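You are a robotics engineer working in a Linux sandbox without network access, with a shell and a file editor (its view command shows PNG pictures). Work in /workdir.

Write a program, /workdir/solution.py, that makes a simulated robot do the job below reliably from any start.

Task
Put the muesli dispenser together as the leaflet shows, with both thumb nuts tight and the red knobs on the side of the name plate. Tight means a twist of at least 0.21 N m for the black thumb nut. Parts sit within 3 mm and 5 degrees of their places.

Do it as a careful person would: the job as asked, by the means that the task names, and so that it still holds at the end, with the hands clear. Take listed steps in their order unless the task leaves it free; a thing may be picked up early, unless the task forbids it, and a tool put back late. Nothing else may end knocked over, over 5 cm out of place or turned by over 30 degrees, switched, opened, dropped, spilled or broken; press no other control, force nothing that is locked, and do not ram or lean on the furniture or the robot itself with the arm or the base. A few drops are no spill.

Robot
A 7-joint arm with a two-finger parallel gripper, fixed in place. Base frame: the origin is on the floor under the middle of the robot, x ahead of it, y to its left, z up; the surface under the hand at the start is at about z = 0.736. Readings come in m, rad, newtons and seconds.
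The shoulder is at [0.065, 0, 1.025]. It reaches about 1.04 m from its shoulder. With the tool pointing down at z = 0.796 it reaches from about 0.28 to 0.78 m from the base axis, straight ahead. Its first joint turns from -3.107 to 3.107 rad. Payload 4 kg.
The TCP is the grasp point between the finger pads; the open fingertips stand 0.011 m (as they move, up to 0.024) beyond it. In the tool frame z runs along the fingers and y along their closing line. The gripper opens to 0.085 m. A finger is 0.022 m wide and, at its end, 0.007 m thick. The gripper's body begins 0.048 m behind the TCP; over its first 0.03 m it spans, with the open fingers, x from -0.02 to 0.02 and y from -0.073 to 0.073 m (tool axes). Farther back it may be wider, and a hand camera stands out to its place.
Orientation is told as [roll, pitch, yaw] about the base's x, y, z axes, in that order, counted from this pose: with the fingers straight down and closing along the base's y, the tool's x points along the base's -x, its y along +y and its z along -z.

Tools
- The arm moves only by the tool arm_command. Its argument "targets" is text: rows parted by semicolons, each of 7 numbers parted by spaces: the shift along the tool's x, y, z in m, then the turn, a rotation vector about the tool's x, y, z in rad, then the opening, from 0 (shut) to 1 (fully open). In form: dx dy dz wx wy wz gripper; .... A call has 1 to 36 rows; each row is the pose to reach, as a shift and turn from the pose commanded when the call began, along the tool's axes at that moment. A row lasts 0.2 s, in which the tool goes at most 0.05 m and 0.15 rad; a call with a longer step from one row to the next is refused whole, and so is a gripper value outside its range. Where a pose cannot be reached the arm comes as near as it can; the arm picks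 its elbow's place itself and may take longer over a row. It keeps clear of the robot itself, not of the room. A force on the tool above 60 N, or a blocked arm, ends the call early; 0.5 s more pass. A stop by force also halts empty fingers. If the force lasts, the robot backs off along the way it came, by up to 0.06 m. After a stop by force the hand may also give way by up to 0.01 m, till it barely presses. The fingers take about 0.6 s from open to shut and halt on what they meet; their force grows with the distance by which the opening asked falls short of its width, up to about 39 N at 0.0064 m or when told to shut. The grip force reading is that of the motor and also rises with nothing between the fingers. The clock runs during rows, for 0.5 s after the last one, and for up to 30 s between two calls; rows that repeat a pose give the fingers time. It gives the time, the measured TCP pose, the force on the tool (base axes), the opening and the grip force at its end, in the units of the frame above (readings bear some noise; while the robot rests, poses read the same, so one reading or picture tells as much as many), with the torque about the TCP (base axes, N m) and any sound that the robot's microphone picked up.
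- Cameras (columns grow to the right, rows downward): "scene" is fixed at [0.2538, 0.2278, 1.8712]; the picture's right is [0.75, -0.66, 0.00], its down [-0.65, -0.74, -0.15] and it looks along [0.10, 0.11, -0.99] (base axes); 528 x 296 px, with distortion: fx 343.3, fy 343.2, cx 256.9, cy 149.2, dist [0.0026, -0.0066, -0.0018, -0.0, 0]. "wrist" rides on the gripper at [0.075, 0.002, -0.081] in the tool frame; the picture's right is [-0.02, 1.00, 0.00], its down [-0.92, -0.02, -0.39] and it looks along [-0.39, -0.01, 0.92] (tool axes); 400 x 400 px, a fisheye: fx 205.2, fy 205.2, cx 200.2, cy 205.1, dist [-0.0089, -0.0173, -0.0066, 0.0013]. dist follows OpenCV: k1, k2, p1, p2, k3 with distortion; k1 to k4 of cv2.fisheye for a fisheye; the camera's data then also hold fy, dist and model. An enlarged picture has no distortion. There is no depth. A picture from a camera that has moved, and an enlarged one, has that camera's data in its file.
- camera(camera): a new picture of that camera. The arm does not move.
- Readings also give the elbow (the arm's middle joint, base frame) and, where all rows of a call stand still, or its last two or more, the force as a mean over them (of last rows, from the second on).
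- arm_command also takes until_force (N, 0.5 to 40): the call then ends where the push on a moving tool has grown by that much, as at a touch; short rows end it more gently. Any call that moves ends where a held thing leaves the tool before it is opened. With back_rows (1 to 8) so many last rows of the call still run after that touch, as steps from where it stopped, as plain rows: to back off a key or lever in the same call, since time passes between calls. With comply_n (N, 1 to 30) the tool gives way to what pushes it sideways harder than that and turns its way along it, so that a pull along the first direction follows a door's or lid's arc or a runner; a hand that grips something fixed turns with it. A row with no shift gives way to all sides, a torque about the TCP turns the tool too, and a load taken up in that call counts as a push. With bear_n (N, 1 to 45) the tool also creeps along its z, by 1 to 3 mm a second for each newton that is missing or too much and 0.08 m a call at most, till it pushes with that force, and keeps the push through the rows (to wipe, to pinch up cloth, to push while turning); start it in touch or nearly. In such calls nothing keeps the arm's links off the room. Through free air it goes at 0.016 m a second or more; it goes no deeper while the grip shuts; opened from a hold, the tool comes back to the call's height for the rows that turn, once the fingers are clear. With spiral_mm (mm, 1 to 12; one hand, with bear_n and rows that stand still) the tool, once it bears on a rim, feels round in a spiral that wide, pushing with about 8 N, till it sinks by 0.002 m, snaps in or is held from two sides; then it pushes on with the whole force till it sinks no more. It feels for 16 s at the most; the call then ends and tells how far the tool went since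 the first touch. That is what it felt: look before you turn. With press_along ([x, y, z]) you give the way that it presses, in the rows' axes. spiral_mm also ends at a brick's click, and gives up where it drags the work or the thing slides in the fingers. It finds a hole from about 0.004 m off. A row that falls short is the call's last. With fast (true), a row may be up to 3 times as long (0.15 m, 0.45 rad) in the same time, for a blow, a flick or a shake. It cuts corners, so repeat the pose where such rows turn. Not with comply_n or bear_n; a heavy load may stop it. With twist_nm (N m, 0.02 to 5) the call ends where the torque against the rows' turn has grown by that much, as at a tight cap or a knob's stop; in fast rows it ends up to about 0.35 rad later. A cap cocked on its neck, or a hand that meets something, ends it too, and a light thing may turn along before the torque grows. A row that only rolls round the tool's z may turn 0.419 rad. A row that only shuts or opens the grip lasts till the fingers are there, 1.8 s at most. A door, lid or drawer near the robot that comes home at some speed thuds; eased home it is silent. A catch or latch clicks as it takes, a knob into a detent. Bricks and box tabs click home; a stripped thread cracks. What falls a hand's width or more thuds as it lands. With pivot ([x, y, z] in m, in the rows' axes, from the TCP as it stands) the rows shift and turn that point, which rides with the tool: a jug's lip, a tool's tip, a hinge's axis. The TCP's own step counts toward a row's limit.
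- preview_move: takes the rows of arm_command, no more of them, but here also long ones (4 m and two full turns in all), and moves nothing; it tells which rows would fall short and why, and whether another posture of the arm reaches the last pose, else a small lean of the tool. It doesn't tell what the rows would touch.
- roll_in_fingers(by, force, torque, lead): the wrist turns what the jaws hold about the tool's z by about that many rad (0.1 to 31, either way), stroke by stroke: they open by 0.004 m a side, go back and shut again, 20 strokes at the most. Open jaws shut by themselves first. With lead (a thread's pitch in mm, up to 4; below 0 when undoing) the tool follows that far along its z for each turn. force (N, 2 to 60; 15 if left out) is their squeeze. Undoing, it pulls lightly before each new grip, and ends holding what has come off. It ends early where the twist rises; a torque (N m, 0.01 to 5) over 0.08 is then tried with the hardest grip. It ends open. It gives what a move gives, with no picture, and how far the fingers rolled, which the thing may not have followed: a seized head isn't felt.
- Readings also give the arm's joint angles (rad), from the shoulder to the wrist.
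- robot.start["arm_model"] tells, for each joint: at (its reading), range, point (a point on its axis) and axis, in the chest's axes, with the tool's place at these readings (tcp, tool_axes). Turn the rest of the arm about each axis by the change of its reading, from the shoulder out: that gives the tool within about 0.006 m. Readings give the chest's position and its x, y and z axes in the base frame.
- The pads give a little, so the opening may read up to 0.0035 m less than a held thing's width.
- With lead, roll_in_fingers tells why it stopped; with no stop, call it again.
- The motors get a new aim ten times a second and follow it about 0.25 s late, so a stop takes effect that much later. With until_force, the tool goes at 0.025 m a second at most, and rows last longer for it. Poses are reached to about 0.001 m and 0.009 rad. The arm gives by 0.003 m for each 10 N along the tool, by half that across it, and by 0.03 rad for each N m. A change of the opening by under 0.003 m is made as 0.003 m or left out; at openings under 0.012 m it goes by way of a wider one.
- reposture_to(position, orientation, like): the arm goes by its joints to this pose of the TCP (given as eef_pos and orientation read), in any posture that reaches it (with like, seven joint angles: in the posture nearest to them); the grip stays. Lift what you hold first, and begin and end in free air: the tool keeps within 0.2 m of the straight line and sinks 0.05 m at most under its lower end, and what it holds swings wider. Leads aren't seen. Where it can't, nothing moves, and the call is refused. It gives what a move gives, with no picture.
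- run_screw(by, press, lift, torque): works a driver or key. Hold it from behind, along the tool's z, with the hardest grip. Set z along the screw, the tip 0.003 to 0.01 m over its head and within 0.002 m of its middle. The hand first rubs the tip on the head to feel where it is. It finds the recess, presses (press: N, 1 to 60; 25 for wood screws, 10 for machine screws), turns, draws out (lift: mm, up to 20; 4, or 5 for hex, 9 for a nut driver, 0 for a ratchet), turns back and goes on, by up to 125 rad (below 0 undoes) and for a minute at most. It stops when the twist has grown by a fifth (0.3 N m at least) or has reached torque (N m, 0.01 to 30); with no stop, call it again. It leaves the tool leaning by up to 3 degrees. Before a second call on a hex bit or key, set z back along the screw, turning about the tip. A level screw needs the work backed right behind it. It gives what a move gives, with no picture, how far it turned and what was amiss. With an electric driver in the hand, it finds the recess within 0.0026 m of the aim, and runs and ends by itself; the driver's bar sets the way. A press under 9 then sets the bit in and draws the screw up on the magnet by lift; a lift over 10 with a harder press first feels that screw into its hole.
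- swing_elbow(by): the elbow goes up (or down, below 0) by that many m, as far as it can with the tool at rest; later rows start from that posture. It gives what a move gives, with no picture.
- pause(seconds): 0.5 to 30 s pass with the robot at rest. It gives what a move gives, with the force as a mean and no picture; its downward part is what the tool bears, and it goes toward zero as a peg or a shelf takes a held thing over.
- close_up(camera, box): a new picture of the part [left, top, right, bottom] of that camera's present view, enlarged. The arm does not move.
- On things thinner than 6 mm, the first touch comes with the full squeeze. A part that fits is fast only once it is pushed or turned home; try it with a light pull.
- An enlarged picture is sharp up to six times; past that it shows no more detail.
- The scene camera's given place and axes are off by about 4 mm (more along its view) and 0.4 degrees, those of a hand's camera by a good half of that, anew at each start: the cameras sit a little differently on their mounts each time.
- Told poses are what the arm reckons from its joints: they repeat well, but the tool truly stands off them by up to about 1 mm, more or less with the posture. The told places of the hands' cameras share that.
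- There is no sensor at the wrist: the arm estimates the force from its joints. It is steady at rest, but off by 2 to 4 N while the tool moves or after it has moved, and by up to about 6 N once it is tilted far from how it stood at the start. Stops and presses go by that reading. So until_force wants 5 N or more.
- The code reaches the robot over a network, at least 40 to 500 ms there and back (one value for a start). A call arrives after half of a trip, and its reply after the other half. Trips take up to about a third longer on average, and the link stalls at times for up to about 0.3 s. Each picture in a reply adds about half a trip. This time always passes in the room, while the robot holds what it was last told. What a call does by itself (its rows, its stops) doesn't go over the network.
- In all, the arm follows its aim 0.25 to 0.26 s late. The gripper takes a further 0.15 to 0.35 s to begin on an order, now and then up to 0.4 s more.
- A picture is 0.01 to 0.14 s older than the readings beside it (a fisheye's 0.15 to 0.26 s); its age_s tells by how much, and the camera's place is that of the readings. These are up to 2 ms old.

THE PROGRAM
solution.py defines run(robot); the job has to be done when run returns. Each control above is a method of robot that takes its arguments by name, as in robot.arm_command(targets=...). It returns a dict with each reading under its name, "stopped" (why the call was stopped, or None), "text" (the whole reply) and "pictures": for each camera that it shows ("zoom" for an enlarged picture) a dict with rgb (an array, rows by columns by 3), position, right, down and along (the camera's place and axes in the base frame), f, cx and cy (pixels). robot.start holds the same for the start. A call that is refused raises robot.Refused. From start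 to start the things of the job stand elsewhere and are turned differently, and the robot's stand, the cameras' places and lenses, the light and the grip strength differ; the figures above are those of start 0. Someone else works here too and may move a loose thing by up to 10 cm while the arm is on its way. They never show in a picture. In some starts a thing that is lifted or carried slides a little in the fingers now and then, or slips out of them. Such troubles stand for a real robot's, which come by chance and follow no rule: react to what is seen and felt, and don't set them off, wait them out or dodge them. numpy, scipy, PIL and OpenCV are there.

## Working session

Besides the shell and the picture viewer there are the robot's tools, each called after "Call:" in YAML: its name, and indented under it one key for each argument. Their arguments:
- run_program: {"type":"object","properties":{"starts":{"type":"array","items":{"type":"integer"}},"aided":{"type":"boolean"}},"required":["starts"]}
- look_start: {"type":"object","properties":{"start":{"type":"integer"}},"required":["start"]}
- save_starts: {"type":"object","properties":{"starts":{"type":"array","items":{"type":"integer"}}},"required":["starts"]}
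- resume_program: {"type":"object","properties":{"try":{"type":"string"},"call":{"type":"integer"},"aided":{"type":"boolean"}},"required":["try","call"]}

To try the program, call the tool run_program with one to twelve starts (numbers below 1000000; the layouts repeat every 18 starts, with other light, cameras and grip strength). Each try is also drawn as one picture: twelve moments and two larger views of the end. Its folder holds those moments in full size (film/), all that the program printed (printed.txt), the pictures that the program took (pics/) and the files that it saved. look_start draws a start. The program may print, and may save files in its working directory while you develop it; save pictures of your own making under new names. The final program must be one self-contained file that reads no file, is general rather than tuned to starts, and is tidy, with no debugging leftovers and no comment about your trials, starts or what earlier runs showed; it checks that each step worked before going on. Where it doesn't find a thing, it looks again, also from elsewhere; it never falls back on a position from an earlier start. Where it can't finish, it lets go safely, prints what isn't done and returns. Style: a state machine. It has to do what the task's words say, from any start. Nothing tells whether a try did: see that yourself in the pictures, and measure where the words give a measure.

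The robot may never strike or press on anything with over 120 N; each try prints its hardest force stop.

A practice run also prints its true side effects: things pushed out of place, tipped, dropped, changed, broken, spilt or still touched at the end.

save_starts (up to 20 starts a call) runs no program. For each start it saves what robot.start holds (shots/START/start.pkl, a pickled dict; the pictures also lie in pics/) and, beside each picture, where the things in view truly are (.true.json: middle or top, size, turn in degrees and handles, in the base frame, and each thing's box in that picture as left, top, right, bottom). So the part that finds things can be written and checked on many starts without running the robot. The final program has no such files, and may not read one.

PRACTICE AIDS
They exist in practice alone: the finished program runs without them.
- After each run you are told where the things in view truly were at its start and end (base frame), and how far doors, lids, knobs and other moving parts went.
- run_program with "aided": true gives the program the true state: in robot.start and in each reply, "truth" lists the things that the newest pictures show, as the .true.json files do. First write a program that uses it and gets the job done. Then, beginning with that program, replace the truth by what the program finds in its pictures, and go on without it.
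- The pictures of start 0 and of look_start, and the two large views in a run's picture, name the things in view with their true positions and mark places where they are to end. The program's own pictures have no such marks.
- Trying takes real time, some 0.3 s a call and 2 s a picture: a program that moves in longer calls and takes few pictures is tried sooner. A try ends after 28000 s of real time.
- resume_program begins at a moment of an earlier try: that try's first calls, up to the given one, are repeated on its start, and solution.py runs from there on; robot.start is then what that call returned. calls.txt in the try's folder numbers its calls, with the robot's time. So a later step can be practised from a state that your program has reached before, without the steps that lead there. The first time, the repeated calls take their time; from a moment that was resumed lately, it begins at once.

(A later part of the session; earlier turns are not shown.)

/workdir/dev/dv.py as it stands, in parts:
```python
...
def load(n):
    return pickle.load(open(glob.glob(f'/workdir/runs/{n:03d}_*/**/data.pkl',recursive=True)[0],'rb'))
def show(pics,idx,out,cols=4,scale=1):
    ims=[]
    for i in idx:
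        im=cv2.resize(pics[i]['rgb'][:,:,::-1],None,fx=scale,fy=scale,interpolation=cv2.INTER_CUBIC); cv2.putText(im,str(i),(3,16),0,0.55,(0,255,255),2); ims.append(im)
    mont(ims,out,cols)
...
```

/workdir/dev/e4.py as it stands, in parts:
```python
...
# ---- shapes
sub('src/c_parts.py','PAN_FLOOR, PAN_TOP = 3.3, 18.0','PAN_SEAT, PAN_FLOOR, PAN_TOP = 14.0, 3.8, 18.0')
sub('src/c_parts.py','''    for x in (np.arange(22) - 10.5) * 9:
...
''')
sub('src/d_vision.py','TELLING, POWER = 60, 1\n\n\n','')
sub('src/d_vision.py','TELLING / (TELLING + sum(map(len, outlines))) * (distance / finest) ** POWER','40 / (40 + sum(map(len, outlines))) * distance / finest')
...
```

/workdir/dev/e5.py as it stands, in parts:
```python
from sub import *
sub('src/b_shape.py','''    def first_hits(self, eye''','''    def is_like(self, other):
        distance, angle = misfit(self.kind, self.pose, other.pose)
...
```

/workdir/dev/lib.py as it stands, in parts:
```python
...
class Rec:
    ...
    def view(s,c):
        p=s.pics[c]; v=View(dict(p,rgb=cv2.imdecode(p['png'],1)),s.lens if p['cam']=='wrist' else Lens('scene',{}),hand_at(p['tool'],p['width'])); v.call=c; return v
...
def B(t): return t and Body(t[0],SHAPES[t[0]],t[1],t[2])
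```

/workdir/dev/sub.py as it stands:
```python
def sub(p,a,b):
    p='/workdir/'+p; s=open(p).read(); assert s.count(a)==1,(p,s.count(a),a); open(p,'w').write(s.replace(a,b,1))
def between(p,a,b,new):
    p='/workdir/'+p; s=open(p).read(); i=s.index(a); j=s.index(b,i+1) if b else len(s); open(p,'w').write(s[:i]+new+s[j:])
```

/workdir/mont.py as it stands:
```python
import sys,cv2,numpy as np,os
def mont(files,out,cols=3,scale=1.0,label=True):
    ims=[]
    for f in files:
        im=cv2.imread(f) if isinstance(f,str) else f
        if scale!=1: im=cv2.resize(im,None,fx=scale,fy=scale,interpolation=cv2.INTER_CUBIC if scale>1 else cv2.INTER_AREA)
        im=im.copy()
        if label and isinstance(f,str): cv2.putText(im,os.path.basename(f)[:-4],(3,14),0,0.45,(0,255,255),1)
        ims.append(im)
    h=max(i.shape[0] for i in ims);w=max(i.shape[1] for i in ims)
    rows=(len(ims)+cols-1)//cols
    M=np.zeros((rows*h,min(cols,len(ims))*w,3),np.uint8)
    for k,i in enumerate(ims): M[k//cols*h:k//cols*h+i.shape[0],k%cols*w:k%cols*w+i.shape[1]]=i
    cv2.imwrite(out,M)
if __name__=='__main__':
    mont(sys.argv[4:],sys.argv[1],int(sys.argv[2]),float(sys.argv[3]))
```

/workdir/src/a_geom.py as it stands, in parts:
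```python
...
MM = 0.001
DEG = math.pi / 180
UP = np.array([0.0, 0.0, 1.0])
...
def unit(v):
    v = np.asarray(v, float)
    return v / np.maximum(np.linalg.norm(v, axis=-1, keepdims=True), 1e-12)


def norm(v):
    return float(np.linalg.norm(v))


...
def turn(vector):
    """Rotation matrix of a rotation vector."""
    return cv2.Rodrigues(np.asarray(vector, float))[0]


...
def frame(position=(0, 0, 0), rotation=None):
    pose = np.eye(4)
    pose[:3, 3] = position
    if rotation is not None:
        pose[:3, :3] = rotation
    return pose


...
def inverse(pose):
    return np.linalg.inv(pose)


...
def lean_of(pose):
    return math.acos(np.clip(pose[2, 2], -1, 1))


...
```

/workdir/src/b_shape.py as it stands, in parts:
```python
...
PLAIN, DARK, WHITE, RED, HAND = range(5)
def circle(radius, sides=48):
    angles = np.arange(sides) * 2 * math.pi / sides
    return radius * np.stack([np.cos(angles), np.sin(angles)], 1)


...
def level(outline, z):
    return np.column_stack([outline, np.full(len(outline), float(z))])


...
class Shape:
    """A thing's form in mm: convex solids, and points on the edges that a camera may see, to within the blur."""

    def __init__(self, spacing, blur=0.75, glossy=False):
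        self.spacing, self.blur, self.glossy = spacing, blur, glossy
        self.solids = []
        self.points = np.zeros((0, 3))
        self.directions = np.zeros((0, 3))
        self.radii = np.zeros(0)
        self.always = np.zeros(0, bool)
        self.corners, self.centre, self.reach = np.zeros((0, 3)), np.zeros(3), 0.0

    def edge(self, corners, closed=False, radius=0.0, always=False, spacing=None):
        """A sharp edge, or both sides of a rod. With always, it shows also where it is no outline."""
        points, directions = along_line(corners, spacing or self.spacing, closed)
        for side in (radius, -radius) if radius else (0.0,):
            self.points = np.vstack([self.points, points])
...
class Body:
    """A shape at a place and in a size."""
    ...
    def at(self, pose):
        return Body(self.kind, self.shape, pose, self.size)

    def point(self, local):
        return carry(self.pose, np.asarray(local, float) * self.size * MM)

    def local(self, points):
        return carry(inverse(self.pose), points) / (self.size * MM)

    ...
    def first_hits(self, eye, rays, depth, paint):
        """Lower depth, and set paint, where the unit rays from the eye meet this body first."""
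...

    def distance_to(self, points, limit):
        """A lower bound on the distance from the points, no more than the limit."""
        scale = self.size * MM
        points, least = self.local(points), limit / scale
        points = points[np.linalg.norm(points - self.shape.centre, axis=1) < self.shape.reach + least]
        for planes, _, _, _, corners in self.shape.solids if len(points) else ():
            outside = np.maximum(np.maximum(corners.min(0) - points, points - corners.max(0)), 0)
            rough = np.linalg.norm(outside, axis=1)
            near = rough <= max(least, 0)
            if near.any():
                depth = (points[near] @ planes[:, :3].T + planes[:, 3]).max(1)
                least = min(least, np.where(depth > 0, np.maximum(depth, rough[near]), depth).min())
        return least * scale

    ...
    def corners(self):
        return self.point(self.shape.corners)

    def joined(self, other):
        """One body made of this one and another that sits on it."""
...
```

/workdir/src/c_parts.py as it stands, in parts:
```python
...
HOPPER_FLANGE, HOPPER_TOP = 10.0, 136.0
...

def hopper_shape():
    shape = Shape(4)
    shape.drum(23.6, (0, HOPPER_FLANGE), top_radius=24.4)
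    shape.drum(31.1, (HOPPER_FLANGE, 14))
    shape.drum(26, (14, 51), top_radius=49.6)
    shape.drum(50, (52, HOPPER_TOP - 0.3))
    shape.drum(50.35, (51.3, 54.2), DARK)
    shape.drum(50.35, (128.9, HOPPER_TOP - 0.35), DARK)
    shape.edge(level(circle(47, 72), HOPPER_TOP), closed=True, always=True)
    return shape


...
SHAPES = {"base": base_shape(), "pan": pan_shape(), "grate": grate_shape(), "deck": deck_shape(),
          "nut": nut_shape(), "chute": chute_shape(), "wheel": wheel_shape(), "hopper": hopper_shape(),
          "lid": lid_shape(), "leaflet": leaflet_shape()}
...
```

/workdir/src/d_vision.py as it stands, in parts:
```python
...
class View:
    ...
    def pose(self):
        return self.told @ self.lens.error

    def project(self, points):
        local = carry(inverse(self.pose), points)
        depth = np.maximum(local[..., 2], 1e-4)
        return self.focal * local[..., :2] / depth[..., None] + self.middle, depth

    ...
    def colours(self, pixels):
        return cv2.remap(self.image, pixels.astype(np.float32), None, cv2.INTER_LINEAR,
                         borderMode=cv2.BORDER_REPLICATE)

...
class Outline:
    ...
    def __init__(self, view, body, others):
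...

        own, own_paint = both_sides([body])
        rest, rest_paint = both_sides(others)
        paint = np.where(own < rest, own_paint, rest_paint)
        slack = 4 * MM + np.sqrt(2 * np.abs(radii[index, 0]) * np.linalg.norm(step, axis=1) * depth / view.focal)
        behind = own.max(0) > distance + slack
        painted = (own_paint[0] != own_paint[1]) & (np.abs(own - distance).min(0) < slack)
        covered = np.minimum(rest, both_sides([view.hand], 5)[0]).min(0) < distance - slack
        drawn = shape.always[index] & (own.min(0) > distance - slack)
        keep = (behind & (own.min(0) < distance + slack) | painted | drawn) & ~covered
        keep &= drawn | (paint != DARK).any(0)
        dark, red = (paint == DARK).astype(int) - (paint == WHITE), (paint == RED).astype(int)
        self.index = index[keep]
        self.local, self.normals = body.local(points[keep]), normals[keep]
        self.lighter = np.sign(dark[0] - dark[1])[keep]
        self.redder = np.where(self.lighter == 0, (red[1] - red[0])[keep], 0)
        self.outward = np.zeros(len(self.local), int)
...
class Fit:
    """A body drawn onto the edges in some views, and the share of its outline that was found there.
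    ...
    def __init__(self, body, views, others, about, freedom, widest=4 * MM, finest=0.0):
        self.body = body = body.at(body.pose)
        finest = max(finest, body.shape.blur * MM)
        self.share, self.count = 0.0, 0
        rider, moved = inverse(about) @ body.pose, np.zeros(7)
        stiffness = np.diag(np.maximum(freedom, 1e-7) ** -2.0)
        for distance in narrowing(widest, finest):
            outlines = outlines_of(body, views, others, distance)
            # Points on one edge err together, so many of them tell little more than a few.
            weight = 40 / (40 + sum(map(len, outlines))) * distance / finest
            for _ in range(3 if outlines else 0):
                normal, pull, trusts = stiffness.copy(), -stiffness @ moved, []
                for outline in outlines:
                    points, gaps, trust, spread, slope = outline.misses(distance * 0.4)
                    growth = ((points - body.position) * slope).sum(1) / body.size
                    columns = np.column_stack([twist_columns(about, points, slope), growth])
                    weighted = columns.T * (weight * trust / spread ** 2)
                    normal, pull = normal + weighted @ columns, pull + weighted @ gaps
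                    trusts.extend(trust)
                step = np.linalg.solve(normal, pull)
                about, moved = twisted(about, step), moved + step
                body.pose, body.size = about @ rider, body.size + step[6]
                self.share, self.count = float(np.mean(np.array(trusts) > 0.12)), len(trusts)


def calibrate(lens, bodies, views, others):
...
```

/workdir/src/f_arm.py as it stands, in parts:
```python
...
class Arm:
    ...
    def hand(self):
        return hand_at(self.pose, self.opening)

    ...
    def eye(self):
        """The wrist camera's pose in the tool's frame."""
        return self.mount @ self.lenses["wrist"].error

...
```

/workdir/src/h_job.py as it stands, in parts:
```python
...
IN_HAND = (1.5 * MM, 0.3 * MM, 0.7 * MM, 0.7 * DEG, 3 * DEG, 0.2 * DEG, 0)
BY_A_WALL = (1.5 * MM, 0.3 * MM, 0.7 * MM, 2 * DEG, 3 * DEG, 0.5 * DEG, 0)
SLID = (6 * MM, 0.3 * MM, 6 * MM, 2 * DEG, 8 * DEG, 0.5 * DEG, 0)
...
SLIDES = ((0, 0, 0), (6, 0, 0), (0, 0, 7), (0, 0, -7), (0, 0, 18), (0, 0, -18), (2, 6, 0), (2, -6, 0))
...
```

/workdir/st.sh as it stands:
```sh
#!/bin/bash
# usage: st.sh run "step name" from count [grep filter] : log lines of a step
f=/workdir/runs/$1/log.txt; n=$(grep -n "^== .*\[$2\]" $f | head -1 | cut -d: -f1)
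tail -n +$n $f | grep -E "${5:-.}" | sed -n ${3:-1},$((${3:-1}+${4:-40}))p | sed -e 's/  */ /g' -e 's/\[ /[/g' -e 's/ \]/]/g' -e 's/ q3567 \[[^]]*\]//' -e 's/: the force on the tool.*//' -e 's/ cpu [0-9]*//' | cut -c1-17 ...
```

```bash
cd /workdir; d=runs/016_start114; python3 mont.py tmp/m.png 2 1.0 $d/f205.jpg $d/f208.jpg $d/f212.jpg $d/f204.jpg; for n in 108 109 110 111 112 116; do echo "-- $n"; ./st.sh 016_start$n "left hopper" 1 400 "grip hop|fit_load.* hopper|== (retry|accept)" | awk '/grip/{c=0;print;next} /^==/{if(c<90)print $2;c=99;next} {c++; if(c<=5) {sub(/moved.*true/,""); print}}' | head -16; done
```

```text
-- 108
 grip hopper cost 0.00 w 3.0 polar [80. 669. 871. 0. -0. 41.] 
 fit_load112 hopper 0.83/540  [0.3 0.5 0.7] tilt 0/0.2 yaw 6.0 
 fit_load113 hopper 0.71/551  [-0.1 0.6 1.1] tilt 0/0.5 yaw 3.8 
 fit_load115 hopper 0.71/545  [0.1 0.9 1.8] tilt 1/0.2 yaw 3.9 
 fit_load117 hopper 0.70/545  [-0.7 0. 1.5] tilt 1/0.1 yaw 4.4 
 fit_load119 hopper 0.69/545  [-0.1 0.8 1.8] tilt 1/0.1 yaw 4.4 
accept
 grip hopper cost 0.00 w 3.0 polar [22. 803. 873. -4. -30. -7.] 
 fit_load125 hopper 0.79/271  [-0.2 2.1 0.3] tilt 2/2.4 yaw -2.8 
 fit_load126 hopper 0.89/279  [-2.3 1.6 -0.2] tilt 1/0.4 yaw -3.3 
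 fit_load128 hopper 0.94/278  [-1.1 0.7 -0.1] tilt 1/0.4 yaw -3.3 
 fit_load130 hopper 0.92/278  [-2. 1.8 -0.1] tilt 1/0.2 yaw -2.8 
 fit_load132 hopper 0.91/278  [-1.6 0.7 -0.1] tilt 1/0.2 yaw -3.3 
retry
-- 109
 grip hopper cost 0.00 w 2.9 polar [57. 665. 879. 0. -0. 19.] 
 fit_load120 hopper 0.92/528  [0.9 -0.8 0.4] tilt 0/0.2 yaw -0.9 
 fit_load121 hopper 0.90/527  [0.2 -0.2 0.4] tilt 0/0.2 yaw -1.0 
 fit_load123 hopper 0.92/522  [0.4 -0.6 0.7] tilt 0/0.2 yaw -1.1 
 fit_load125 hopper 0.89/522  [0.4 -0.8 0.9] tilt 0/0.1 yaw -0.6 
accept
 grip hopper cost 0.00 w 2.9 polar [13. 817. 882. 1. -30. 1.] 
 fit_load131 hopper 0.70/302  [-0.1 -2. -0.3] tilt 1/0.9 yaw -0.2 
 fit_load132 hopper 0.80/240  [2.5 -4.4 -1.6] tilt 1/4.1 yaw -2.4 SLID
 fit_load134 hopper 0.79/248  [2.5 -4.3 -2.4] tilt 4/0.2 yaw -2.1 
 fit_load136 hopper 0.79/246  [2. -4.5 -2.8] tilt 4/0.4 yaw -2.6 
 fit_load138 hopper 0.80/246  [2.3 -4.1 -3.1] tilt 3/0.3 yaw -2.6 
retry
 grip hopper cost 0.00 w 2.9 polar [3. 644. 881. -0. -10. -3.] 
 fit_load249 hopper 0.86/510  [0. -0.2 0.2] tilt 1/1.2 yaw -7.4 
 fit_load250 hopper 0.83/518  [0.4 -0.3 0.6] tilt 0/0.3 yaw -7.5 
-- 110
 grip hopper cost 0.00 w 2.9 polar [-27. 630. 871. 0. 0. -3.] 
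 fit_load112 hopper 0.85/552  [-0.7 1.6 -1.5] tilt 0/0.1 yaw -5.8 
 fit_load113 hopper 0.88/540  [-0.3 0.3 -1.4] tilt 0/0.5 yaw -5.6 
 fit_load115 hopper 0.86/551  [-0.8 0.3 -1.9] tilt 0/0.2 yaw -5.6 
 fit_load117 hopper 0.87/551  [-1. 0.8 -2.] tilt 0/0.4 yaw -6.1 
accept
 grip hopper cost 0.00 w 2.9 polar [16. 670. 871. 0. 0. -31.] 
 fit_load123 hopper 0.92/551  [-0.9 1.4 -2.5] tilt 0/0.5 yaw 1.9 
 fit_load124 hopper 0.86/546  [-0.1 0.5 -1.7] tilt 0/0.1 yaw 2.3 
 fit_load126 hopper 0.88/548  [-0.2 0.7 -1.7] tilt 0/0.1 yaw 1.8 
 fit_load128 hopper 0.88/547  [-0.8 0.4 -1.3] tilt 0/0.1 yaw 2.3 
accept
-- 111
 grip hopper cost 0.00 w 2.8 polar [11. 751. 879. 1. -20. 4.] 
 fit_load129 hopper 0.86/272  [0.7 -4.4 -2.9] tilt 1/5.0 yaw 6.7 SLID
 fit_load130 hopper 0.73/287  [2.6 -3.7 -3.7] tilt 4/0.5 yaw 7.0 
 fit_load132 hopper 0.66/357  [4.1 -1.9 -3.7] tilt 4/2.1 yaw 6.9 
 fit_load134 hopper 0.63/385  [4.6 -1.3 -4.] tilt 5/0.7 yaw 7.3 
 fit_load136 hopper 0.71/339  [4.3 -2.2 -4.4] tilt 5/0.5 yaw 7.2 
retry
 grip hopper cost 0.00 w 2.8 polar [59. 773. 879. -5. -19. -14.] 
 fit_load156 hopper 0.68/385  [-3. 0.3 -1.6] tilt 1/2.3 yaw -3.3 
 fit_load157 hopper 0.67/429  [0.3 0.2 -1.6] tilt 3/3.1 yaw -3.3 
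 fit_load159 hopper 0.75/413  [-0.3 0.2 -1.3] tilt 1/0.2 yaw -3.3 
 fit_load161 hopper 0.77/411  [0.1 0.5 -1.1] tilt 1/0.4 yaw -3.2 SLID
accept
-- 112
 grip hopper cost 0.00 w 2.8 polar [2. 607. 874. 0. 0. -1.] 
 fit_load108 hopper 0.94/563  [-0.2 0.5 -0.8] tilt 0/0.2 yaw 1.4 
 fit_load109 hopper 0.88/560  [-0.6 1. -0.7] tilt 1/0.5 yaw 1.4 
 fit_load111 hopper 0.86/561  [-0.1 0.6 -1.] tilt 0/0.2 yaw 1.4 
 fit_load113 hopper 0.84/561  [0.4 -0.3 -1.1] tilt 0/0.3 yaw 1.3 
accept
 grip hopper cost 0.00 w 2.8 polar [-65. 815. 876. 2. -30. 4.] 
 fit_load119 hopper 0.80/259  [-0.1 2.5 -2.2] tilt 2/1.9 yaw -4.0 
 fit_load120 hopper 0.82/266  [-1.1 2.1 -2.2] tilt 3/0.9 yaw -3.7 
 fit_load122 hopper 0.81/264  [-1.3 2.7 -2.8] tilt 4/0.4 yaw -4.2 
 fit_load124 hopper 0.81/265  [-1.1 1.9 -2.4] tilt 4/0.4 yaw -3.7 
 fit_load126 hopper 0.81/261  [-0.7 2. -2.4] tilt 4/0.4 yaw -3.6 
retry
-- 116
 grip hopper cost 0.00 w 2.8 polar [76. 657. 867. 0. 0. -0.] 
 fit_load115 hopper 0.52/532  [-1.6 -1.3 -1.3] tilt 0/1.1 yaw -5.6 
 fit_load116 hopper 0.55/526  [-0.5 0.1 -1.3] tilt 1/0.5 yaw -6.2 
 fit_load118 hopper 0.67/529  [-0.1 -2.5 -1.9] tilt 0/2.3 yaw -5.7 SLID
 fit_load120 hopper 0.64/543  [-0.7 -1. -2.9] tilt 2/0.9 yaw -5.8 
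 fit_load122 hopper 0.64/533  [-0.9 -1. -2.8] tilt 1/0.3 yaw -5.8 
accept
 grip hopper cost 0.00 w 2.8 polar [-6. 850. 869. -5. -30. -9.] 
 fit_load130 hopper 0.92/262  [-1.3 3. -1.3] tilt 2/1.9 yaw -3.6 
 fit_load131 hopper 0.82/265  [-3.3 1.5 -0.9] tilt 1/0.5 yaw -3.9 
 fit_load133 hopper 0.89/266  [-2.7 1.2 -1.4] tilt 1/0.5 yaw -3.6 
 fit_load135 hopper 0.87/268  [-3.2 2.1 -1.4] tilt 2/0.4 yaw -3.5 
 fit_load137 hopper 0.82/262  [-3. 1.7 -1.7] tilt 1/0.4 yaw -4.0 
retry
```

View /workdir/tmp/m.png

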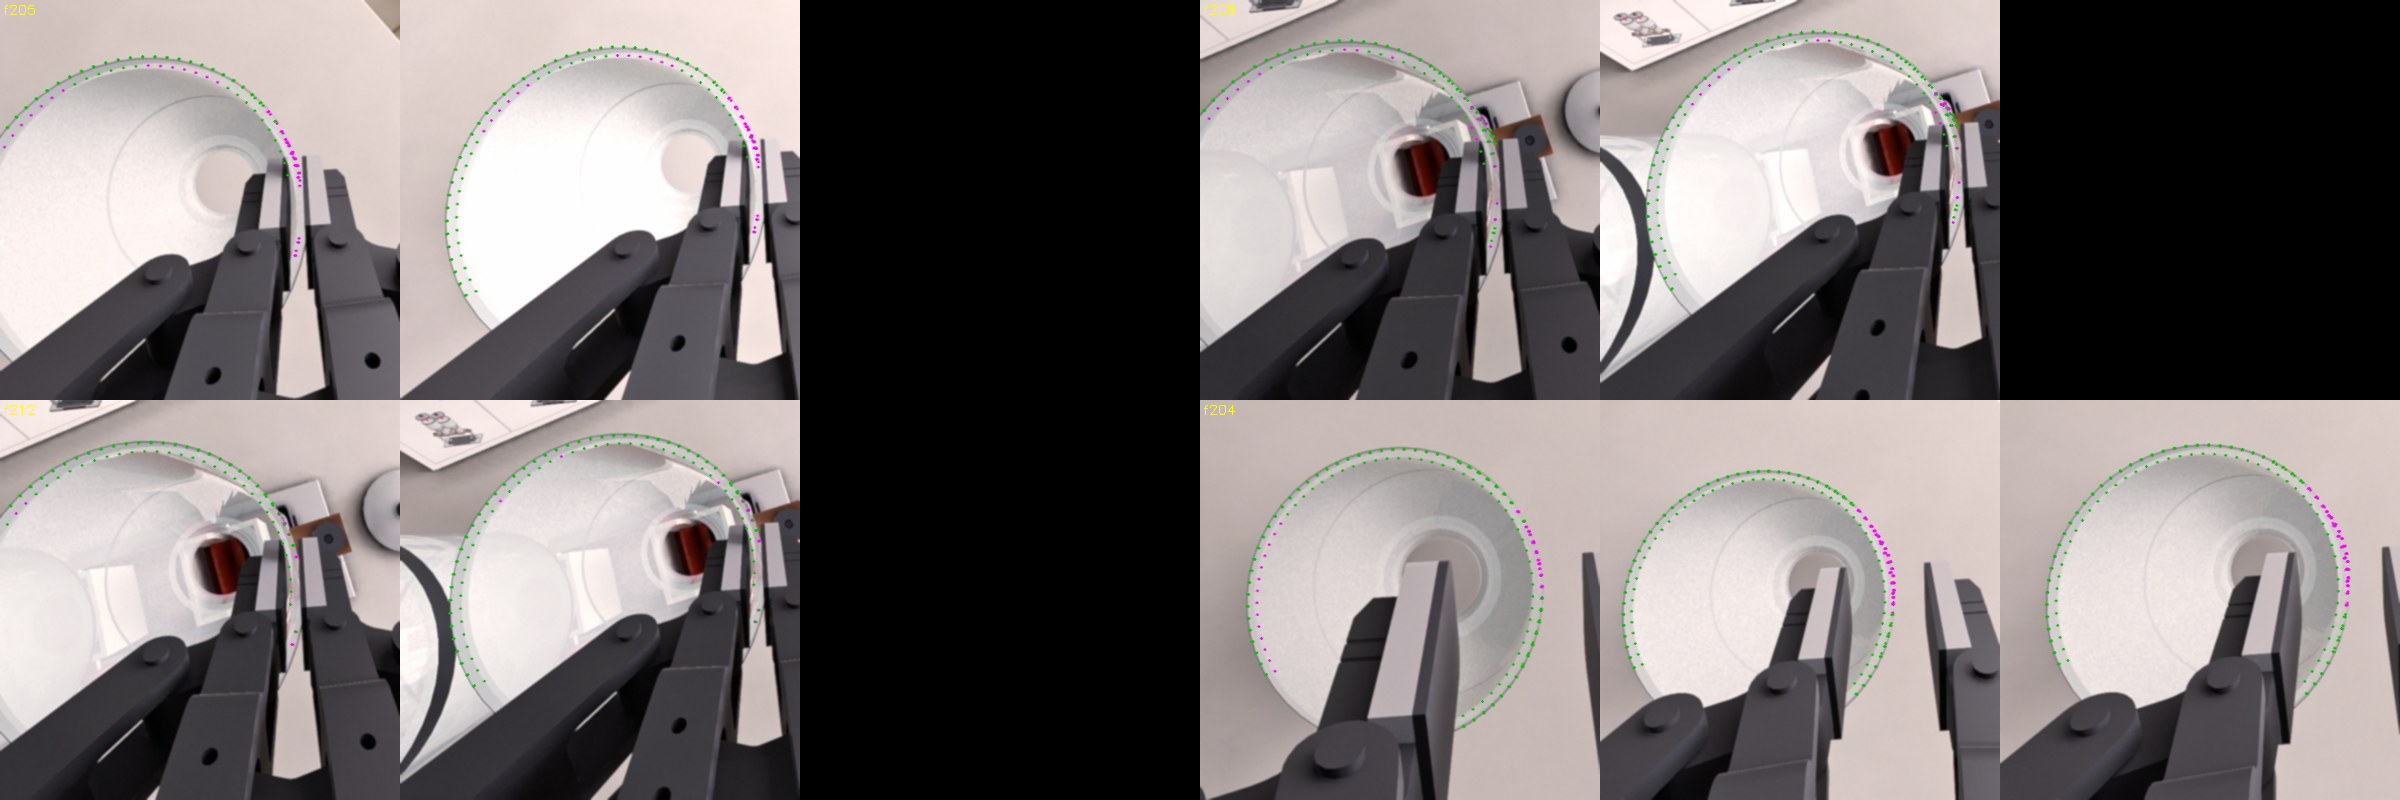

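```bash
cd /workdir/dev; cat > hp.py <<'EOF'
from lib import *
rs=np.arange(15,52,0.1); zs=np.arange(-6,62,0.5); tot=np.zeros((len(zs),len(rs))); sg=tot.copy(); n=0; keep=[]
for s in (108,109,111,112,114,116):
    R=Rec(f'016_start{s}')
    for i,r in enumerate(R.rec):
        if r['state']=='lift' and r['load'][0]=='hopper':
            a,g=R.rec[i-2],R.rec[i-1]; V=[R.view(c) for c in R.pics if a['call']<c<=g['call']]
            h=min((B(b) for b in g['loose'] if b[0]=='hopper'),key=lambda b:norm(b.centre-V[-1].hand.position))
            for v in V:
                e=h.local(v.pose[:3,3])
                if norm(e[:2])>60: continue
                an=np.arange(0,360,4)*DEG; keep.append(v.image[:,:,::-1].astype('u1'))
                free=np.all([v.first_hits(v.project(h.point(np.c_[rr*np.cos(an),rr*np.sin(an),0*an+zz]))[0],[v.hand])[1]!=HAND for rr,zz in((20,0),(50,52))],0); an=an[free]
                if len(an)<10: continue
                for k,z in enumerate(zs):
                    P=np.stack([np.outer(np.cos(an),rs),np.outer(np.sin(an),rs),np.full((len(an),len(rs)),z)],-1)
                    c=v.colours(v.project(h.point(P))[0]).mean(2); d=np.gradient(np.log(c+25),axis=1)
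                    sg[k]+=np.median(d,0); 
                n+=1
    del R
print(n); im=np.clip(128+sg/np.abs(sg).max()*200,0,255).astype('u1'); im=cv2.resize(im[::-1],(len(rs)*3,len(zs)*5)); im=cv2.cvtColor(im,8)
for r in range(15,52,5): cv2.putText(im,'|%d'%r,((r-15)*30-2,12),0,0.4,(0,0,255))
for z in range(0,61,10): cv2.putText(im,'_%d'%z,(0,int((61.75-z)*10)),0,0.4,(0,0,255))
cv2.imwrite('../tmp/m.png',np.hstack([im,cv2.resize(keep[1],(680,680),interpolation=2)]))
for z in (0,4,10,14,52,54):
    row=sg[np.argmin(abs(zs-z))]/n*1e3; pk=[k for k in range(1,len(rs)-1) if abs(row[k])>1.5 and abs(row[k])>=max(abs(row[k-1]),abs(row[k+1]))]; print(z,[(round(rs[k],1).item(),round(row[k],1).item()) for k in pk])
EOF
python3 hp.py
```

```text
26
0 [(19.7, 8.8), (22.3, 4.7), (24.2, 1.7), (31.1, -2.0)]
4 [(19.8, 10.6), (21.9, 3.2), (24.4, 2.9), (31.2, -2.9), (31.4, -2.8)]
10 [(18.7, 3.7), (20.1, 7.5), (24.3, 6.1), (31.2, -4.6)]
14 [(18.3, 3.0), (20.1, 5.6), (24.1, 5.1), (31.1, -4.5)]
52 [(50.1, -4.7), (51.2, 3.1)]
54 [(49.6, -4.0), (50.7, 3.4)]
```

View /workdir/tmp/m.png

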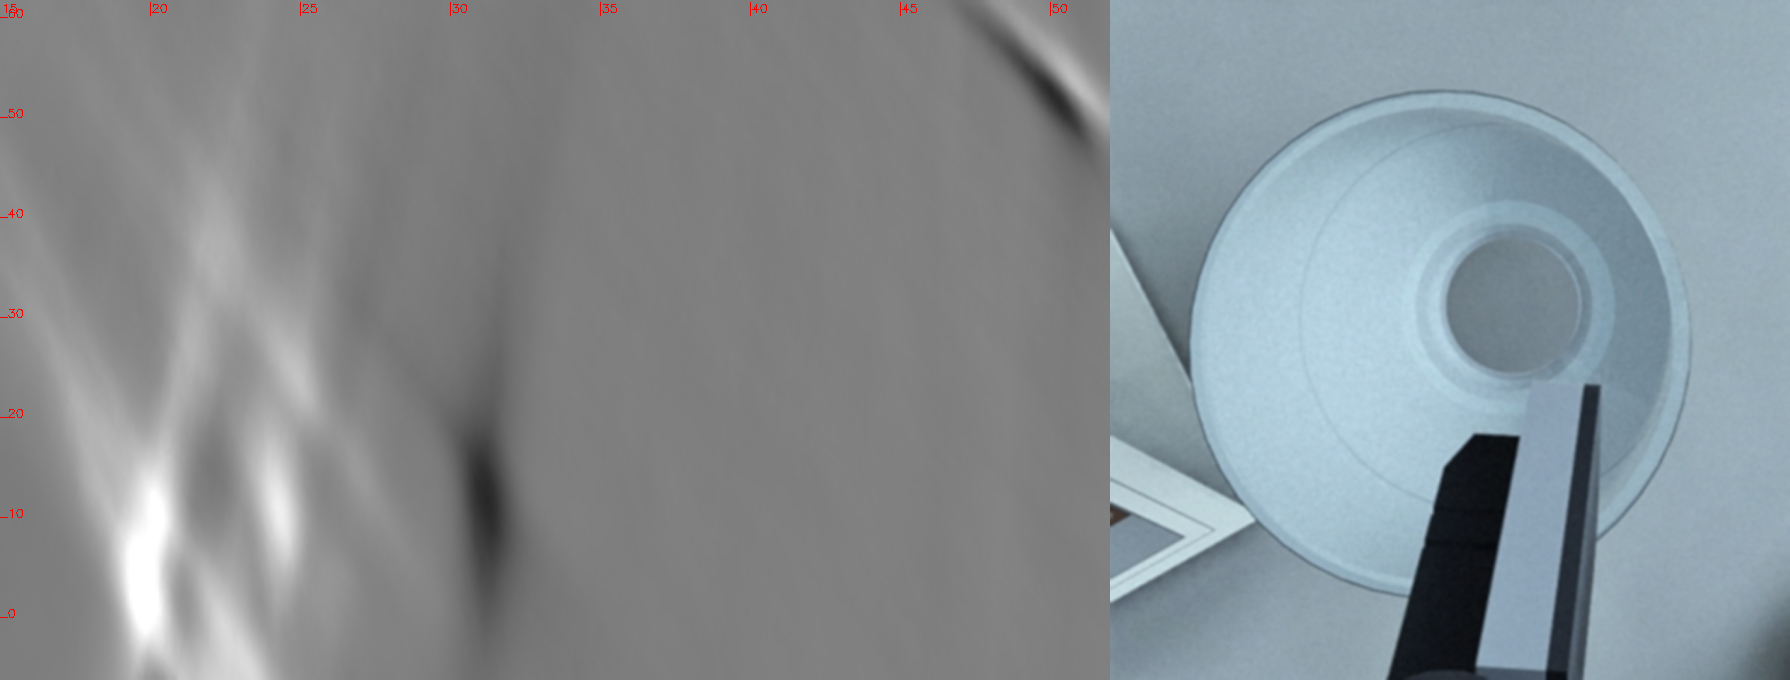

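```bash
cd /workdir/dev; cat > e6.py <<'EOF'
from sub import *
sub('src/b_shape.py','''    """A thing's form in mm: convex solids, and points on the edges that a camera may see, to within the blur."""

    def __init__(self, spacing, blur=0.75, glossy=False):
        self.spacing, self.blur, self.glossy = spacing, blur, glossy
''','''    """A thing's form in mm: convex solids, and points on the edges that a camera may see, to within the blur.

    A hollow one has a round mouth (radius, height) through which its inner edges show.
    """

    def __init__(self, spacing, blur=0.75, glossy=False, mouth=(0.0, 0.0)):
        self.spacing, self.blur, self.glossy, self.mouth = spacing, blur, glossy, mouth
''')
sub('src/b_shape.py','''    def distance_to(self''','''    def through_mouth(self, eye, points):
        eye, points, (radius, height) = self.local(eye), self.local(points), self.shape.mouth
        share = (height - points[:, 2:]) / np.maximum(eye[2] - points[:, 2:], 1e-6)
        return np.linalg.norm((points + share * (eye - points))[:, :2], axis=1) < radius * (eye[2] > height)

    def distance_to(self''')
sub('src/d_vision.py','''shape.always[index] & (own.min(0) > distance - slack)''','''shape.always[index] & ((own.min(0) > distance - slack) | body.through_mouth(eye, points))''')
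sub('src/c_parts.py','''def hopper_shape():
    shape = Shape(4)''','''def hopper_shape():
    shape = Shape(4, mouth=(45, HOPPER_TOP))''')
sub('src/c_parts.py','''    shape.edge(level(circle(47, 72), HOPPER_TOP), closed=True, always=True)
''','''    for radius, z, spacing in ((19.8, 0, 2), (20.1, 13, 2), (31.1, 14, 5), (50.35, 51.3, 6), (47, HOPPER_TOP, 5)):
        shape.edge(level(circle(radius, 72), z), closed=True, always=True, spacing=spacing)
''')
sub('src/d_vision.py','''                self.share, self.count = float(np.mean(np.array(trusts) > 0.12)), len(trusts)
''','''                self.share, self.count = float(np.mean(np.array(trusts) > 0.12)), len(trusts)
                self.trust = float(np.mean(trusts))
''')
sub('src/d_vision.py','''self.share, self.count = 0.0, 0''','''self.share, self.trust, self.count = 0.0, 0.0, 0''')
EOF
grep -q through_mouth ../src/b_shape.py || python3 e6.py
cat > ih.py <<'EOF'
from lib import *
def stand_of(r):
    s=B(r['stand'])
    for n,p in r['built'].items():
        if n!='base': s=s.joined(Body(n.split()[-1],SHAPES[n.split()[-1]],s.pose@p,s.size))
    return s
def cases(nm,kinds,most=5):
    R=Rec(nm); n=0; g0=None
    s=B(R.at('find_parts')['stand']); bias=s.centre-R.d['truth']['base'][0][1]['centre']
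    for i,r in enumerate(R.rec[:-1]):
        if r['load'] and r['load'][0] in kinds and r['state'] in('lift','align','set_down','insert'):
            if r['state']=='lift': n=0; g0=r['gripped']; st=stand_of(r)
            cs=[c for c in R.pics if r['call']<c<=R.rec[i+1]['call']]; groups=[]
            for c in cs:
                if groups and groups[-1][-1]==c-1: groups[-1].append(c)
                else: groups.append([c])
            for g in groups[:1]+groups[1:][-1:]:
                n+=1
                if n>most: break
                p=R.pics[g[-1]]; held=B(r['load']).at(p['tool']@g0)
                ts=[t for t in p['truth'] if t['name'].split()[-1]==held.kind and norm(held.centre-t['centre'])<0.03]
                if ts: yield (nm[-3:]+' c%d %s'%(g[0],r['state']),[R.view(c) for c in g],held,p['tool']@r['pinch'],[st]+[B(b) for b in r['loose']],dict(ts[-1],centre=ts[-1]['centre']+bias))
if __name__=='__main__':
    out=[]
    for nm in sys.argv[3:]:
        for tag,V,held,pinch,others,t in cases(nm,sys.argv[2].split(','),4):
            fits=[Fit(held,V,others,pinch,BY_A_WALL if held.kind in('pan','grate','hopper') else IN_HAND,max(4*MM,0.07*held.reach))]
            for o,sag,sw in SLIDES:
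                sl=pinch@frame(UP*o*MM,turn((sag*DEG,sw*DEG,0))); fits.append(Fit(held.at(sl@inverse(pinch)@held.pose),V,others,sl,SLID,8*MM))
            out.append((held.kind,tag,[(f.share,f.trust,f.count,*((f.body.centre-t['centre'])@pinch[:3,:3]*1e3),lean_of(f.body.pose)/DEG-t['tilt']) for f in fits],(held.centre-t['centre'])@pinch[:3,:3]*1e3))
    pickle.dump(out,open(f'../tmp/{sys.argv[1]}.pkl','wb'))
EOF
K=pan,grate,deck,nut,chute,wheel,hopper,lid
time (python3 ih.py a $K 016_start{108,109,110,111} & python3 ih.py b $K 016_start{112,114,116}; wait)
cat > ih2.py <<'EOF'
import pickle,numpy as np
np.set_printoptions(suppress=True,precision=2,linewidth=200)
O=sum((pickle.load(open(f'../tmp/{k}.pkl','rb')) for k in 'ab'),[])
def rule(F,col,m):
    j=1+F[1:,col].argmax(); return j if F[j,col]>(F[0,col]+m if col==0 else F[0,col]*(1+m)) else 0
for kind in dict.fromkeys(o[0] for o in O):
    C=[np.array(o[2]) for o in O if o[0]==kind]; s='%-6s n%3d'%(kind,len(C))
    for col,m in ((0,9),(0,0.1),(0,0.04),(1,0.3),(1,0.15),(1,0.07),(1,0)):
        E=np.array([F[rule(F,col,m)] for F in C]); e=np.linalg.norm(E[:,3:6],axis=1); s+=' | %.1f %4.1f t%.1f'%(np.sqrt((e**2).mean()),e.max(),np.abs(E[:,6]).max())
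    print(s)
EOF
python3 ih2.py
```

```text
pan    n 29 | 1.5  2.6 t2.6 | 1.6  3.6 t2.6 | 2.5 10.2 t4.3 | 1.5  2.6 t2.6 | 1.5  2.6 t2.6 | 2.7 11.9 t2.9 | 2.8 11.9 t2.9
grate  n 28 | 4.2 12.5 t3.7 | 3.2 12.5 t8.1 | 2.4  8.6 t8.1 | 3.6 12.5 t3.7 | 4.7 20.4 t6.8 | 4.8 20.4 t6.8 | 4.9 20.4 t6.8
deck   n 28 | 1.0  2.2 t0.9 | 0.9  1.9 t0.9 | 0.9  1.9 t0.9 | 1.0  2.2 t0.9 | 0.9  1.9 t0.9 | 0.9  1.9 t0.9 | 0.9  1.9 t0.9
nut    n 42 | 1.2  2.8 t0.9 | 1.4  3.9 t8.3 | 1.4  3.9 t8.3 | 1.2  2.8 t0.9 | 1.2  2.8 t0.9 | 1.3  3.7 t8.3 | 1.5  4.1 t8.5
chute  n 58 | 2.2  7.2 t2.0 | 1.4  5.0 t0.7 | 1.4  5.0 t0.7 | 1.4  5.0 t0.7 | 1.4  5.0 t0.7 | 2.4 14.8 t6.0 | 2.4 14.8 t6.0
wheel  n 64 | 1.3  2.7 t1.4 | 1.3  2.7 t4.0 | 1.3  2.7 t4.0 | 1.3  2.7 t1.4 | 1.4  4.7 t12.3 | 1.5  4.7 t12.3 | 1.6  4.7 t12.3
hopper n 64 | 1.9  5.2 t2.1 | 1.7  4.7 t2.0 | 2.0  7.7 t2.0 | 1.7  4.3 t3.0 | 1.8  4.3 t3.0 | 1.9  4.3 t3.0 | 1.9  4.3 t3.0
lid    n 57 | 0.9  1.8 t0.8 | 0.9  1.8 t0.8 | 0.9  1.8 t0.8 | 0.9  1.8 t0.8 | 0.9  1.8 t0.8 | 0.9  1.8 t0.8 | 1.0  1.8 t0.8
real	4m7.548s
user	7m9.713s
sys	0m1.594s
```

```bash
cd /workdir/dev; cat > ih3.py <<'EOF'
import pickle,numpy as np
np.set_printoptions(suppress=True,precision=1,linewidth=200)
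O=sum((pickle.load(open(f'../tmp/{k}.pkl','rb')) for k in 'ab'),[])
f=lambda r:'%.2f/%.3f %s'%(r[0],r[1],' '.join('%.1f'%x for x in r[3:]))
for kind,tag,F,e0 in sorted(O,key=lambda o:o[0]):
    F=np.array(F); e=np.linalg.norm(F[:,3:6],axis=1); j=1+F[1:,1].argmax()
    if e[0]>2.9 or F[j,1]>1.15*F[0,1] and kind!='hopper': print(kind[:3],tag[:10],'g',e0,'|',f(F[0]),'|',f(F[j]))
EOF
python3 ih3.py | sed 's/  */ /g'
```

```text
chu 108 c395 a g [ 0.5 0.4 -4.1] | 0.78/0.423 1.6 0.2 -2.5 0.2 | 0.90/0.554 0.8 0.2 -0.6 0.2
chu 108 c401 a g [-0.2 1.1 -4.2] | 0.74/0.406 1.1 1.0 -2.9 0.6 | 0.93/0.558 0.1 0.9 -0.6 0.3
chu 108 c405 i g [ 0.2 0.6 -4.2] | 0.73/0.383 1.5 0.4 -3.3 0.5 | 0.95/0.554 0.6 0.4 -0.6 0.3
chu 111 c436 a g [ 0. -0.6 -7.1] | 0.61/0.327 1.2 -0.8 -6.6 2.0 | 0.91/0.539 0.0 -0.7 -0.5 0.4
chu 111 c439 a g [ 0.3 -0.4 -7.4] | 0.59/0.321 1.5 -0.5 -7.0 0.6 | 0.90/0.537 0.3 -0.5 -0.8 -0.7
chu 111 c443 i g [ 0.2 -0.3 -6.9] | 0.54/0.301 2.3 -0.5 -6.5 1.3 | 0.88/0.499 0.3 -0.5 -0.4 0.3
chu 114 c406 a g [ 1.4 0.2 -3.7] | 0.63/0.321 2.2 0.3 -3.9 0.2 | 0.65/0.357 -1.3 0.2 5.2 1.2
chu 114 c412 a g [ 1.1 0.3 -3.9] | 0.66/0.310 2.1 0.5 -4.0 0.4 | 0.66/0.333 -1.4 0.3 5.1 0.8
chu 114 c416 i g [ 1.1 0.4 -4.4] | 0.64/0.307 2.3 0.6 -4.4 0.7 | 0.61/0.322 -1.2 0.4 4.6 0.5
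dec 108 c144 i g [ 0.3 0.5 -4.9] | 0.67/0.379 1.2 0.5 -1.8 0.6 | 0.83/0.453 0.6 0.5 -1.0 0.2
gra 109 c99 al g [ 3.2 -1.5 -10.5] | 0.60/0.285 4.1 -1.5 -10.1 -1.8 | 0.80/0.392 -1.3 -0.9 -1.1 1.8
gra 109 c107 a g [ 3.4 -0. -10.5] | 0.56/0.309 3.4 -0.0 -12.1 1.4 | 0.58/0.323 5.7 -0.0 -12.4 4.9
gra 109 c112 i g [ 3.6 -0.6 -11.7] | 0.60/0.329 5.3 -0.5 -11.2 3.7 | 0.65/0.401 7.3 -0.5 -19.0 6.8
gra 111 c162 a g [ 2.5 -0.3 -2.5] | 0.72/0.360 2.0 -0.2 -0.7 2.8 | 0.86/0.444 0.4 -0.1 0.6 0.4
gra 111 c167 i g [ 2.5 -1. -2.3] | 0.59/0.331 2.1 -1.0 -1.1 0.6 | 0.90/0.583 0.4 -0.9 1.2 0.2
hop 108 c523 l g [4.3 0.3 3.3] | 0.32/0.104 2.1 0.7 3.2 -1.5 | 0.43/0.174 1.0 -3.6 2.1 3.0
hop 111 c565 i g [-2.9 0.1 -2. ] | 0.40/0.163 -4.0 1.2 -3.0 -2.1 | 0.63/0.299 0.2 0.5 1.0 -0.1
hop 112 c504 a g [ 2.9 -1.2 2.5] | 0.48/0.252 1.8 -1.4 2.1 -1.9 | 0.64/0.330 0.3 -1.4 1.7 -0.6
hop 116 c516 l g [ 3.2 -1.9 2.4] | 0.35/0.127 1.6 -1.4 2.9 -1.5 | 0.62/0.220 0.7 -1.2 1.0 0.5
pan 109 c66 al g [-0.8 -0.6 0.3] | 0.72/0.484 0.9 -0.7 0.5 0.3 | 0.81/0.558 0.6 -0.7 -0.7 1.1
pan 111 c106 a g [ 0.4 0.4 -2.5] | 0.64/0.435 0.3 0.3 -0.7 -0.6 | 0.73/0.525 -0.2 0.5 -2.2 1.5
whe 110 c431 l g [-0.2 -0.6 0.5] | 0.91/0.474 0.1 -0.6 1.3 0.2 | 0.82/0.572 -0.5 -0.5 4.6 12.3
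whe 116 c419 i g [-0.3 0.9 0.5] | 0.62/0.333 -1.0 0.2 0.5 -0.4 | 0.75/0.422 -1.0 0.1 0.8 -3.4
whe 116 c468 i g [-1. 1.3 0.9] | 0.66/0.343 -1.4 0.6 1.1 -0.6 | 0.78/0.419 -1.5 0.5 1.5 -3.1
```

```bash
cd /workdir/dev; cat > ih4.py <<'EOF'
from ih import *
def slides(held,pinch):
    lever=np.linalg.norm(held.corners()-pinch[:3,3],axis=1).max(); step=min(5*MM/lever,7*DEG)
    swing=pinch[:3,1]; sag=unit(np.cross(swing,UP))
    mv=[frame(-UP*d*MM) for d in (3.5,7,11)]+[frame(pinch[:3,3],turn(ax*step*k))@frame(-pinch[:3,3]) for ax,ks in ((swing,(1,-1,3,-3)),(sag,(1,-1))) for k in ks]
    return mv
out=[]
for nm in sys.argv[3:]:
    for tag,V,held,pinch,others,t in cases(nm,sys.argv[2].split(','),4):
        fr=BY_A_WALL if held.kind in('pan','grate','hopper') else IN_HAND
        fits=[Fit(held,V,others,pinch,fr,max(4*MM,0.07*held.reach))]+[Fit(held.at(m@held.pose),V,others,m@pinch,np.array(fr)*(1,1,2,1,1,1,1),4*MM) for m in slides(held,pinch)]
        out.append((held.kind,tag,[(f.share,f.trust,f.count,*((f.body.centre-t['centre'])@pinch[:3,:3]*1e3),lean_of(f.body.pose)/DEG-t['tilt']) for f in fits],(held.centre-t['centre'])@pinch[:3,:3]*1e3))
pickle.dump(out,open(f'../tmp/{sys.argv[1]}.pkl','wb'))
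EOF
K=pan,grate,deck,nut,chute,wheel,hopper,lid
(python3 ih4.py a $K 016_start{108,109,110,111} & python3 ih4.py b $K 016_start{112,114,116}; wait); python3 ih2.py; python3 ih3.py | sed 's/  */ /g'
```

```text
pan    n 29 | 1.5  2.6 t2.6 | 1.5  2.6 t2.6 | 1.6  2.6 t2.6 | 1.5  2.6 t2.6 | 1.5  2.6 t2.6 | 1.4  2.6 t2.6 | 1.6  2.6 t2.6
grate  n 28 | 4.2 12.5 t3.7 | 4.1 12.5 t3.7 | 3.9 12.5 t3.3 | 4.2 12.5 t3.7 | 3.8 12.5 t3.3 | 3.1 10.9 t3.3 | 3.1 10.9 t3.3
deck   n 28 | 1.0  2.2 t0.9 | 0.9  1.9 t0.9 | 0.9  1.9 t0.9 | 1.0  2.2 t0.9 | 0.9  1.9 t0.9 | 0.9  1.9 t0.9 | 0.9  2.0 t0.9
nut    n 42 | 1.2  2.8 t0.9 | 1.5  4.2 t20.8 | 1.5  4.2 t20.8 | 1.2  2.8 t0.9 | 1.2  2.8 t0.9 | 1.2  2.8 t0.9 | 1.4  2.9 t6.0
chute  n 58 | 2.2  7.2 t2.0 | 0.9  1.7 t1.1 | 0.9  1.7 t1.1 | 1.4  5.0 t0.7 | 1.3  5.0 t0.7 | 1.1  5.0 t0.7 | 0.9  1.7 t1.1
wheel  n 64 | 1.3  2.7 t1.4 | 1.3  2.7 t2.3 | 1.4  3.2 t3.7 | 1.3  2.7 t1.4 | 1.3  2.7 t1.4 | 1.4  2.8 t4.0 | 1.5  3.4 t4.0
hopper n 64 | 1.9  5.2 t2.1 | 2.0  7.4 t1.9 | 2.1  7.4 t1.7 | 1.8  4.5 t1.9 | 2.1  7.4 t1.9 | 2.1  7.4 t1.9 | 2.2  7.4 t1.8
lid    n 57 | 0.9  1.8 t0.8 | 0.9  1.8 t0.8 | 0.9  1.8 t0.8 | 0.9  1.8 t0.8 | 0.9  1.8 t0.8 | 0.9  1.8 t0.8 | 1.0  1.8 t0.9
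chu 108 c395 a g [ 0.5 0.4 -4.1] | 0.78/0.423 1.6 0.2 -2.5 0.2 | 0.90/0.555 0.8 0.2 -0.6 0.2
chu 108 c401 a g [-0.2 1.1 -4.2] | 0.74/0.406 1.1 1.0 -2.9 0.6 | 0.93/0.557 0.1 0.9 -0.6 0.3
chu 108 c405 i g [ 0.2 0.6 -4.2] | 0.73/0.383 1.5 0.4 -3.3 0.5 | 0.95/0.553 0.6 0.4 -0.6 0.3
chu 111 c436 a g [ 0. -0.6 -7.1] | 0.61/0.327 1.2 -0.8 -6.6 2.0 | 0.92/0.538 -0.0 -0.7 -0.4 0.5
chu 111 c439 a g [ 0.3 -0.4 -7.4] | 0.59/0.321 1.5 -0.5 -7.0 0.6 | 0.90/0.535 0.2 -0.6 -0.6 -0.7
chu 111 c443 i g [ 0.2 -0.3 -6.9] | 0.54/0.301 2.3 -0.5 -6.5 1.3 | 0.89/0.497 0.3 -0.5 -0.4 0.2
chu 114 c406 a g [ 1.4 0.2 -3.7] | 0.63/0.321 2.2 0.3 -3.9 0.2 | 0.76/0.388 0.4 0.3 0.2 0.3
chu 114 c412 a g [ 1.1 0.3 -3.9] | 0.66/0.310 2.1 0.5 -4.0 0.4 | 0.79/0.334 0.5 0.4 -0.3 0.6
chu 114 c416 i g [ 1.1 0.4 -4.4] | 0.64/0.307 2.3 0.6 -4.4 0.7 | 0.78/0.323 0.8 0.5 -0.8 1.1
dec 108 c144 i g [ 0.3 0.5 -4.9] | 0.67/0.379 1.2 0.5 -1.8 0.6 | 0.84/0.453 0.5 0.5 -0.9 0.2
gra 109 c99 al g [ 3.2 -1.5 -10.5] | 0.60/0.285 4.1 -1.5 -10.1 -1.8 | 0.58/0.305 4.9 -1.5 -9.7 0.1
gra 109 c107 a g [ 3.4 -0. -10.5] | 0.56/0.309 3.4 -0.0 -12.1 1.4 | 0.60/0.332 1.1 0.4 -3.8 2.0
gra 109 c112 i g [ 3.6 -0.6 -11.7] | 0.60/0.329 5.3 -0.5 -11.2 3.7 | 0.68/0.405 4.0 -0.3 -8.5 3.3
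gra 111 c162 a g [ 2.5 -0.3 -2.5] | 0.72/0.360 2.0 -0.2 -0.7 2.8 | 0.86/0.442 0.3 -0.2 0.8 0.3
gra 111 c167 i g [ 2.5 -1. -2.3] | 0.59/0.331 2.1 -1.0 -1.1 0.6 | 0.89/0.582 0.4 -0.9 1.2 0.1
hop 108 c523 l g [4.3 0.3 3.3] | 0.32/0.104 2.1 0.7 3.2 -1.5 | 0.33/0.107 2.3 0.9 2.5 -1.4
hop 111 c565 i g [-2.9 0.1 -2. ] | 0.40/0.163 -4.0 1.2 -3.0 -2.1 | 0.64/0.298 0.3 0.4 0.6 0.0
hop 112 c504 a g [ 2.9 -1.2 2.5] | 0.48/0.252 1.8 -1.4 2.1 -1.9 | 0.55/0.260 -3.1 -1.1 -0.4 -0.6
hop 116 c516 l g [ 3.2 -1.9 2.4] | 0.35/0.127 1.6 -1.4 2.9 -1.5 | 0.35/0.128 1.6 -1.3 2.7 -1.4
```

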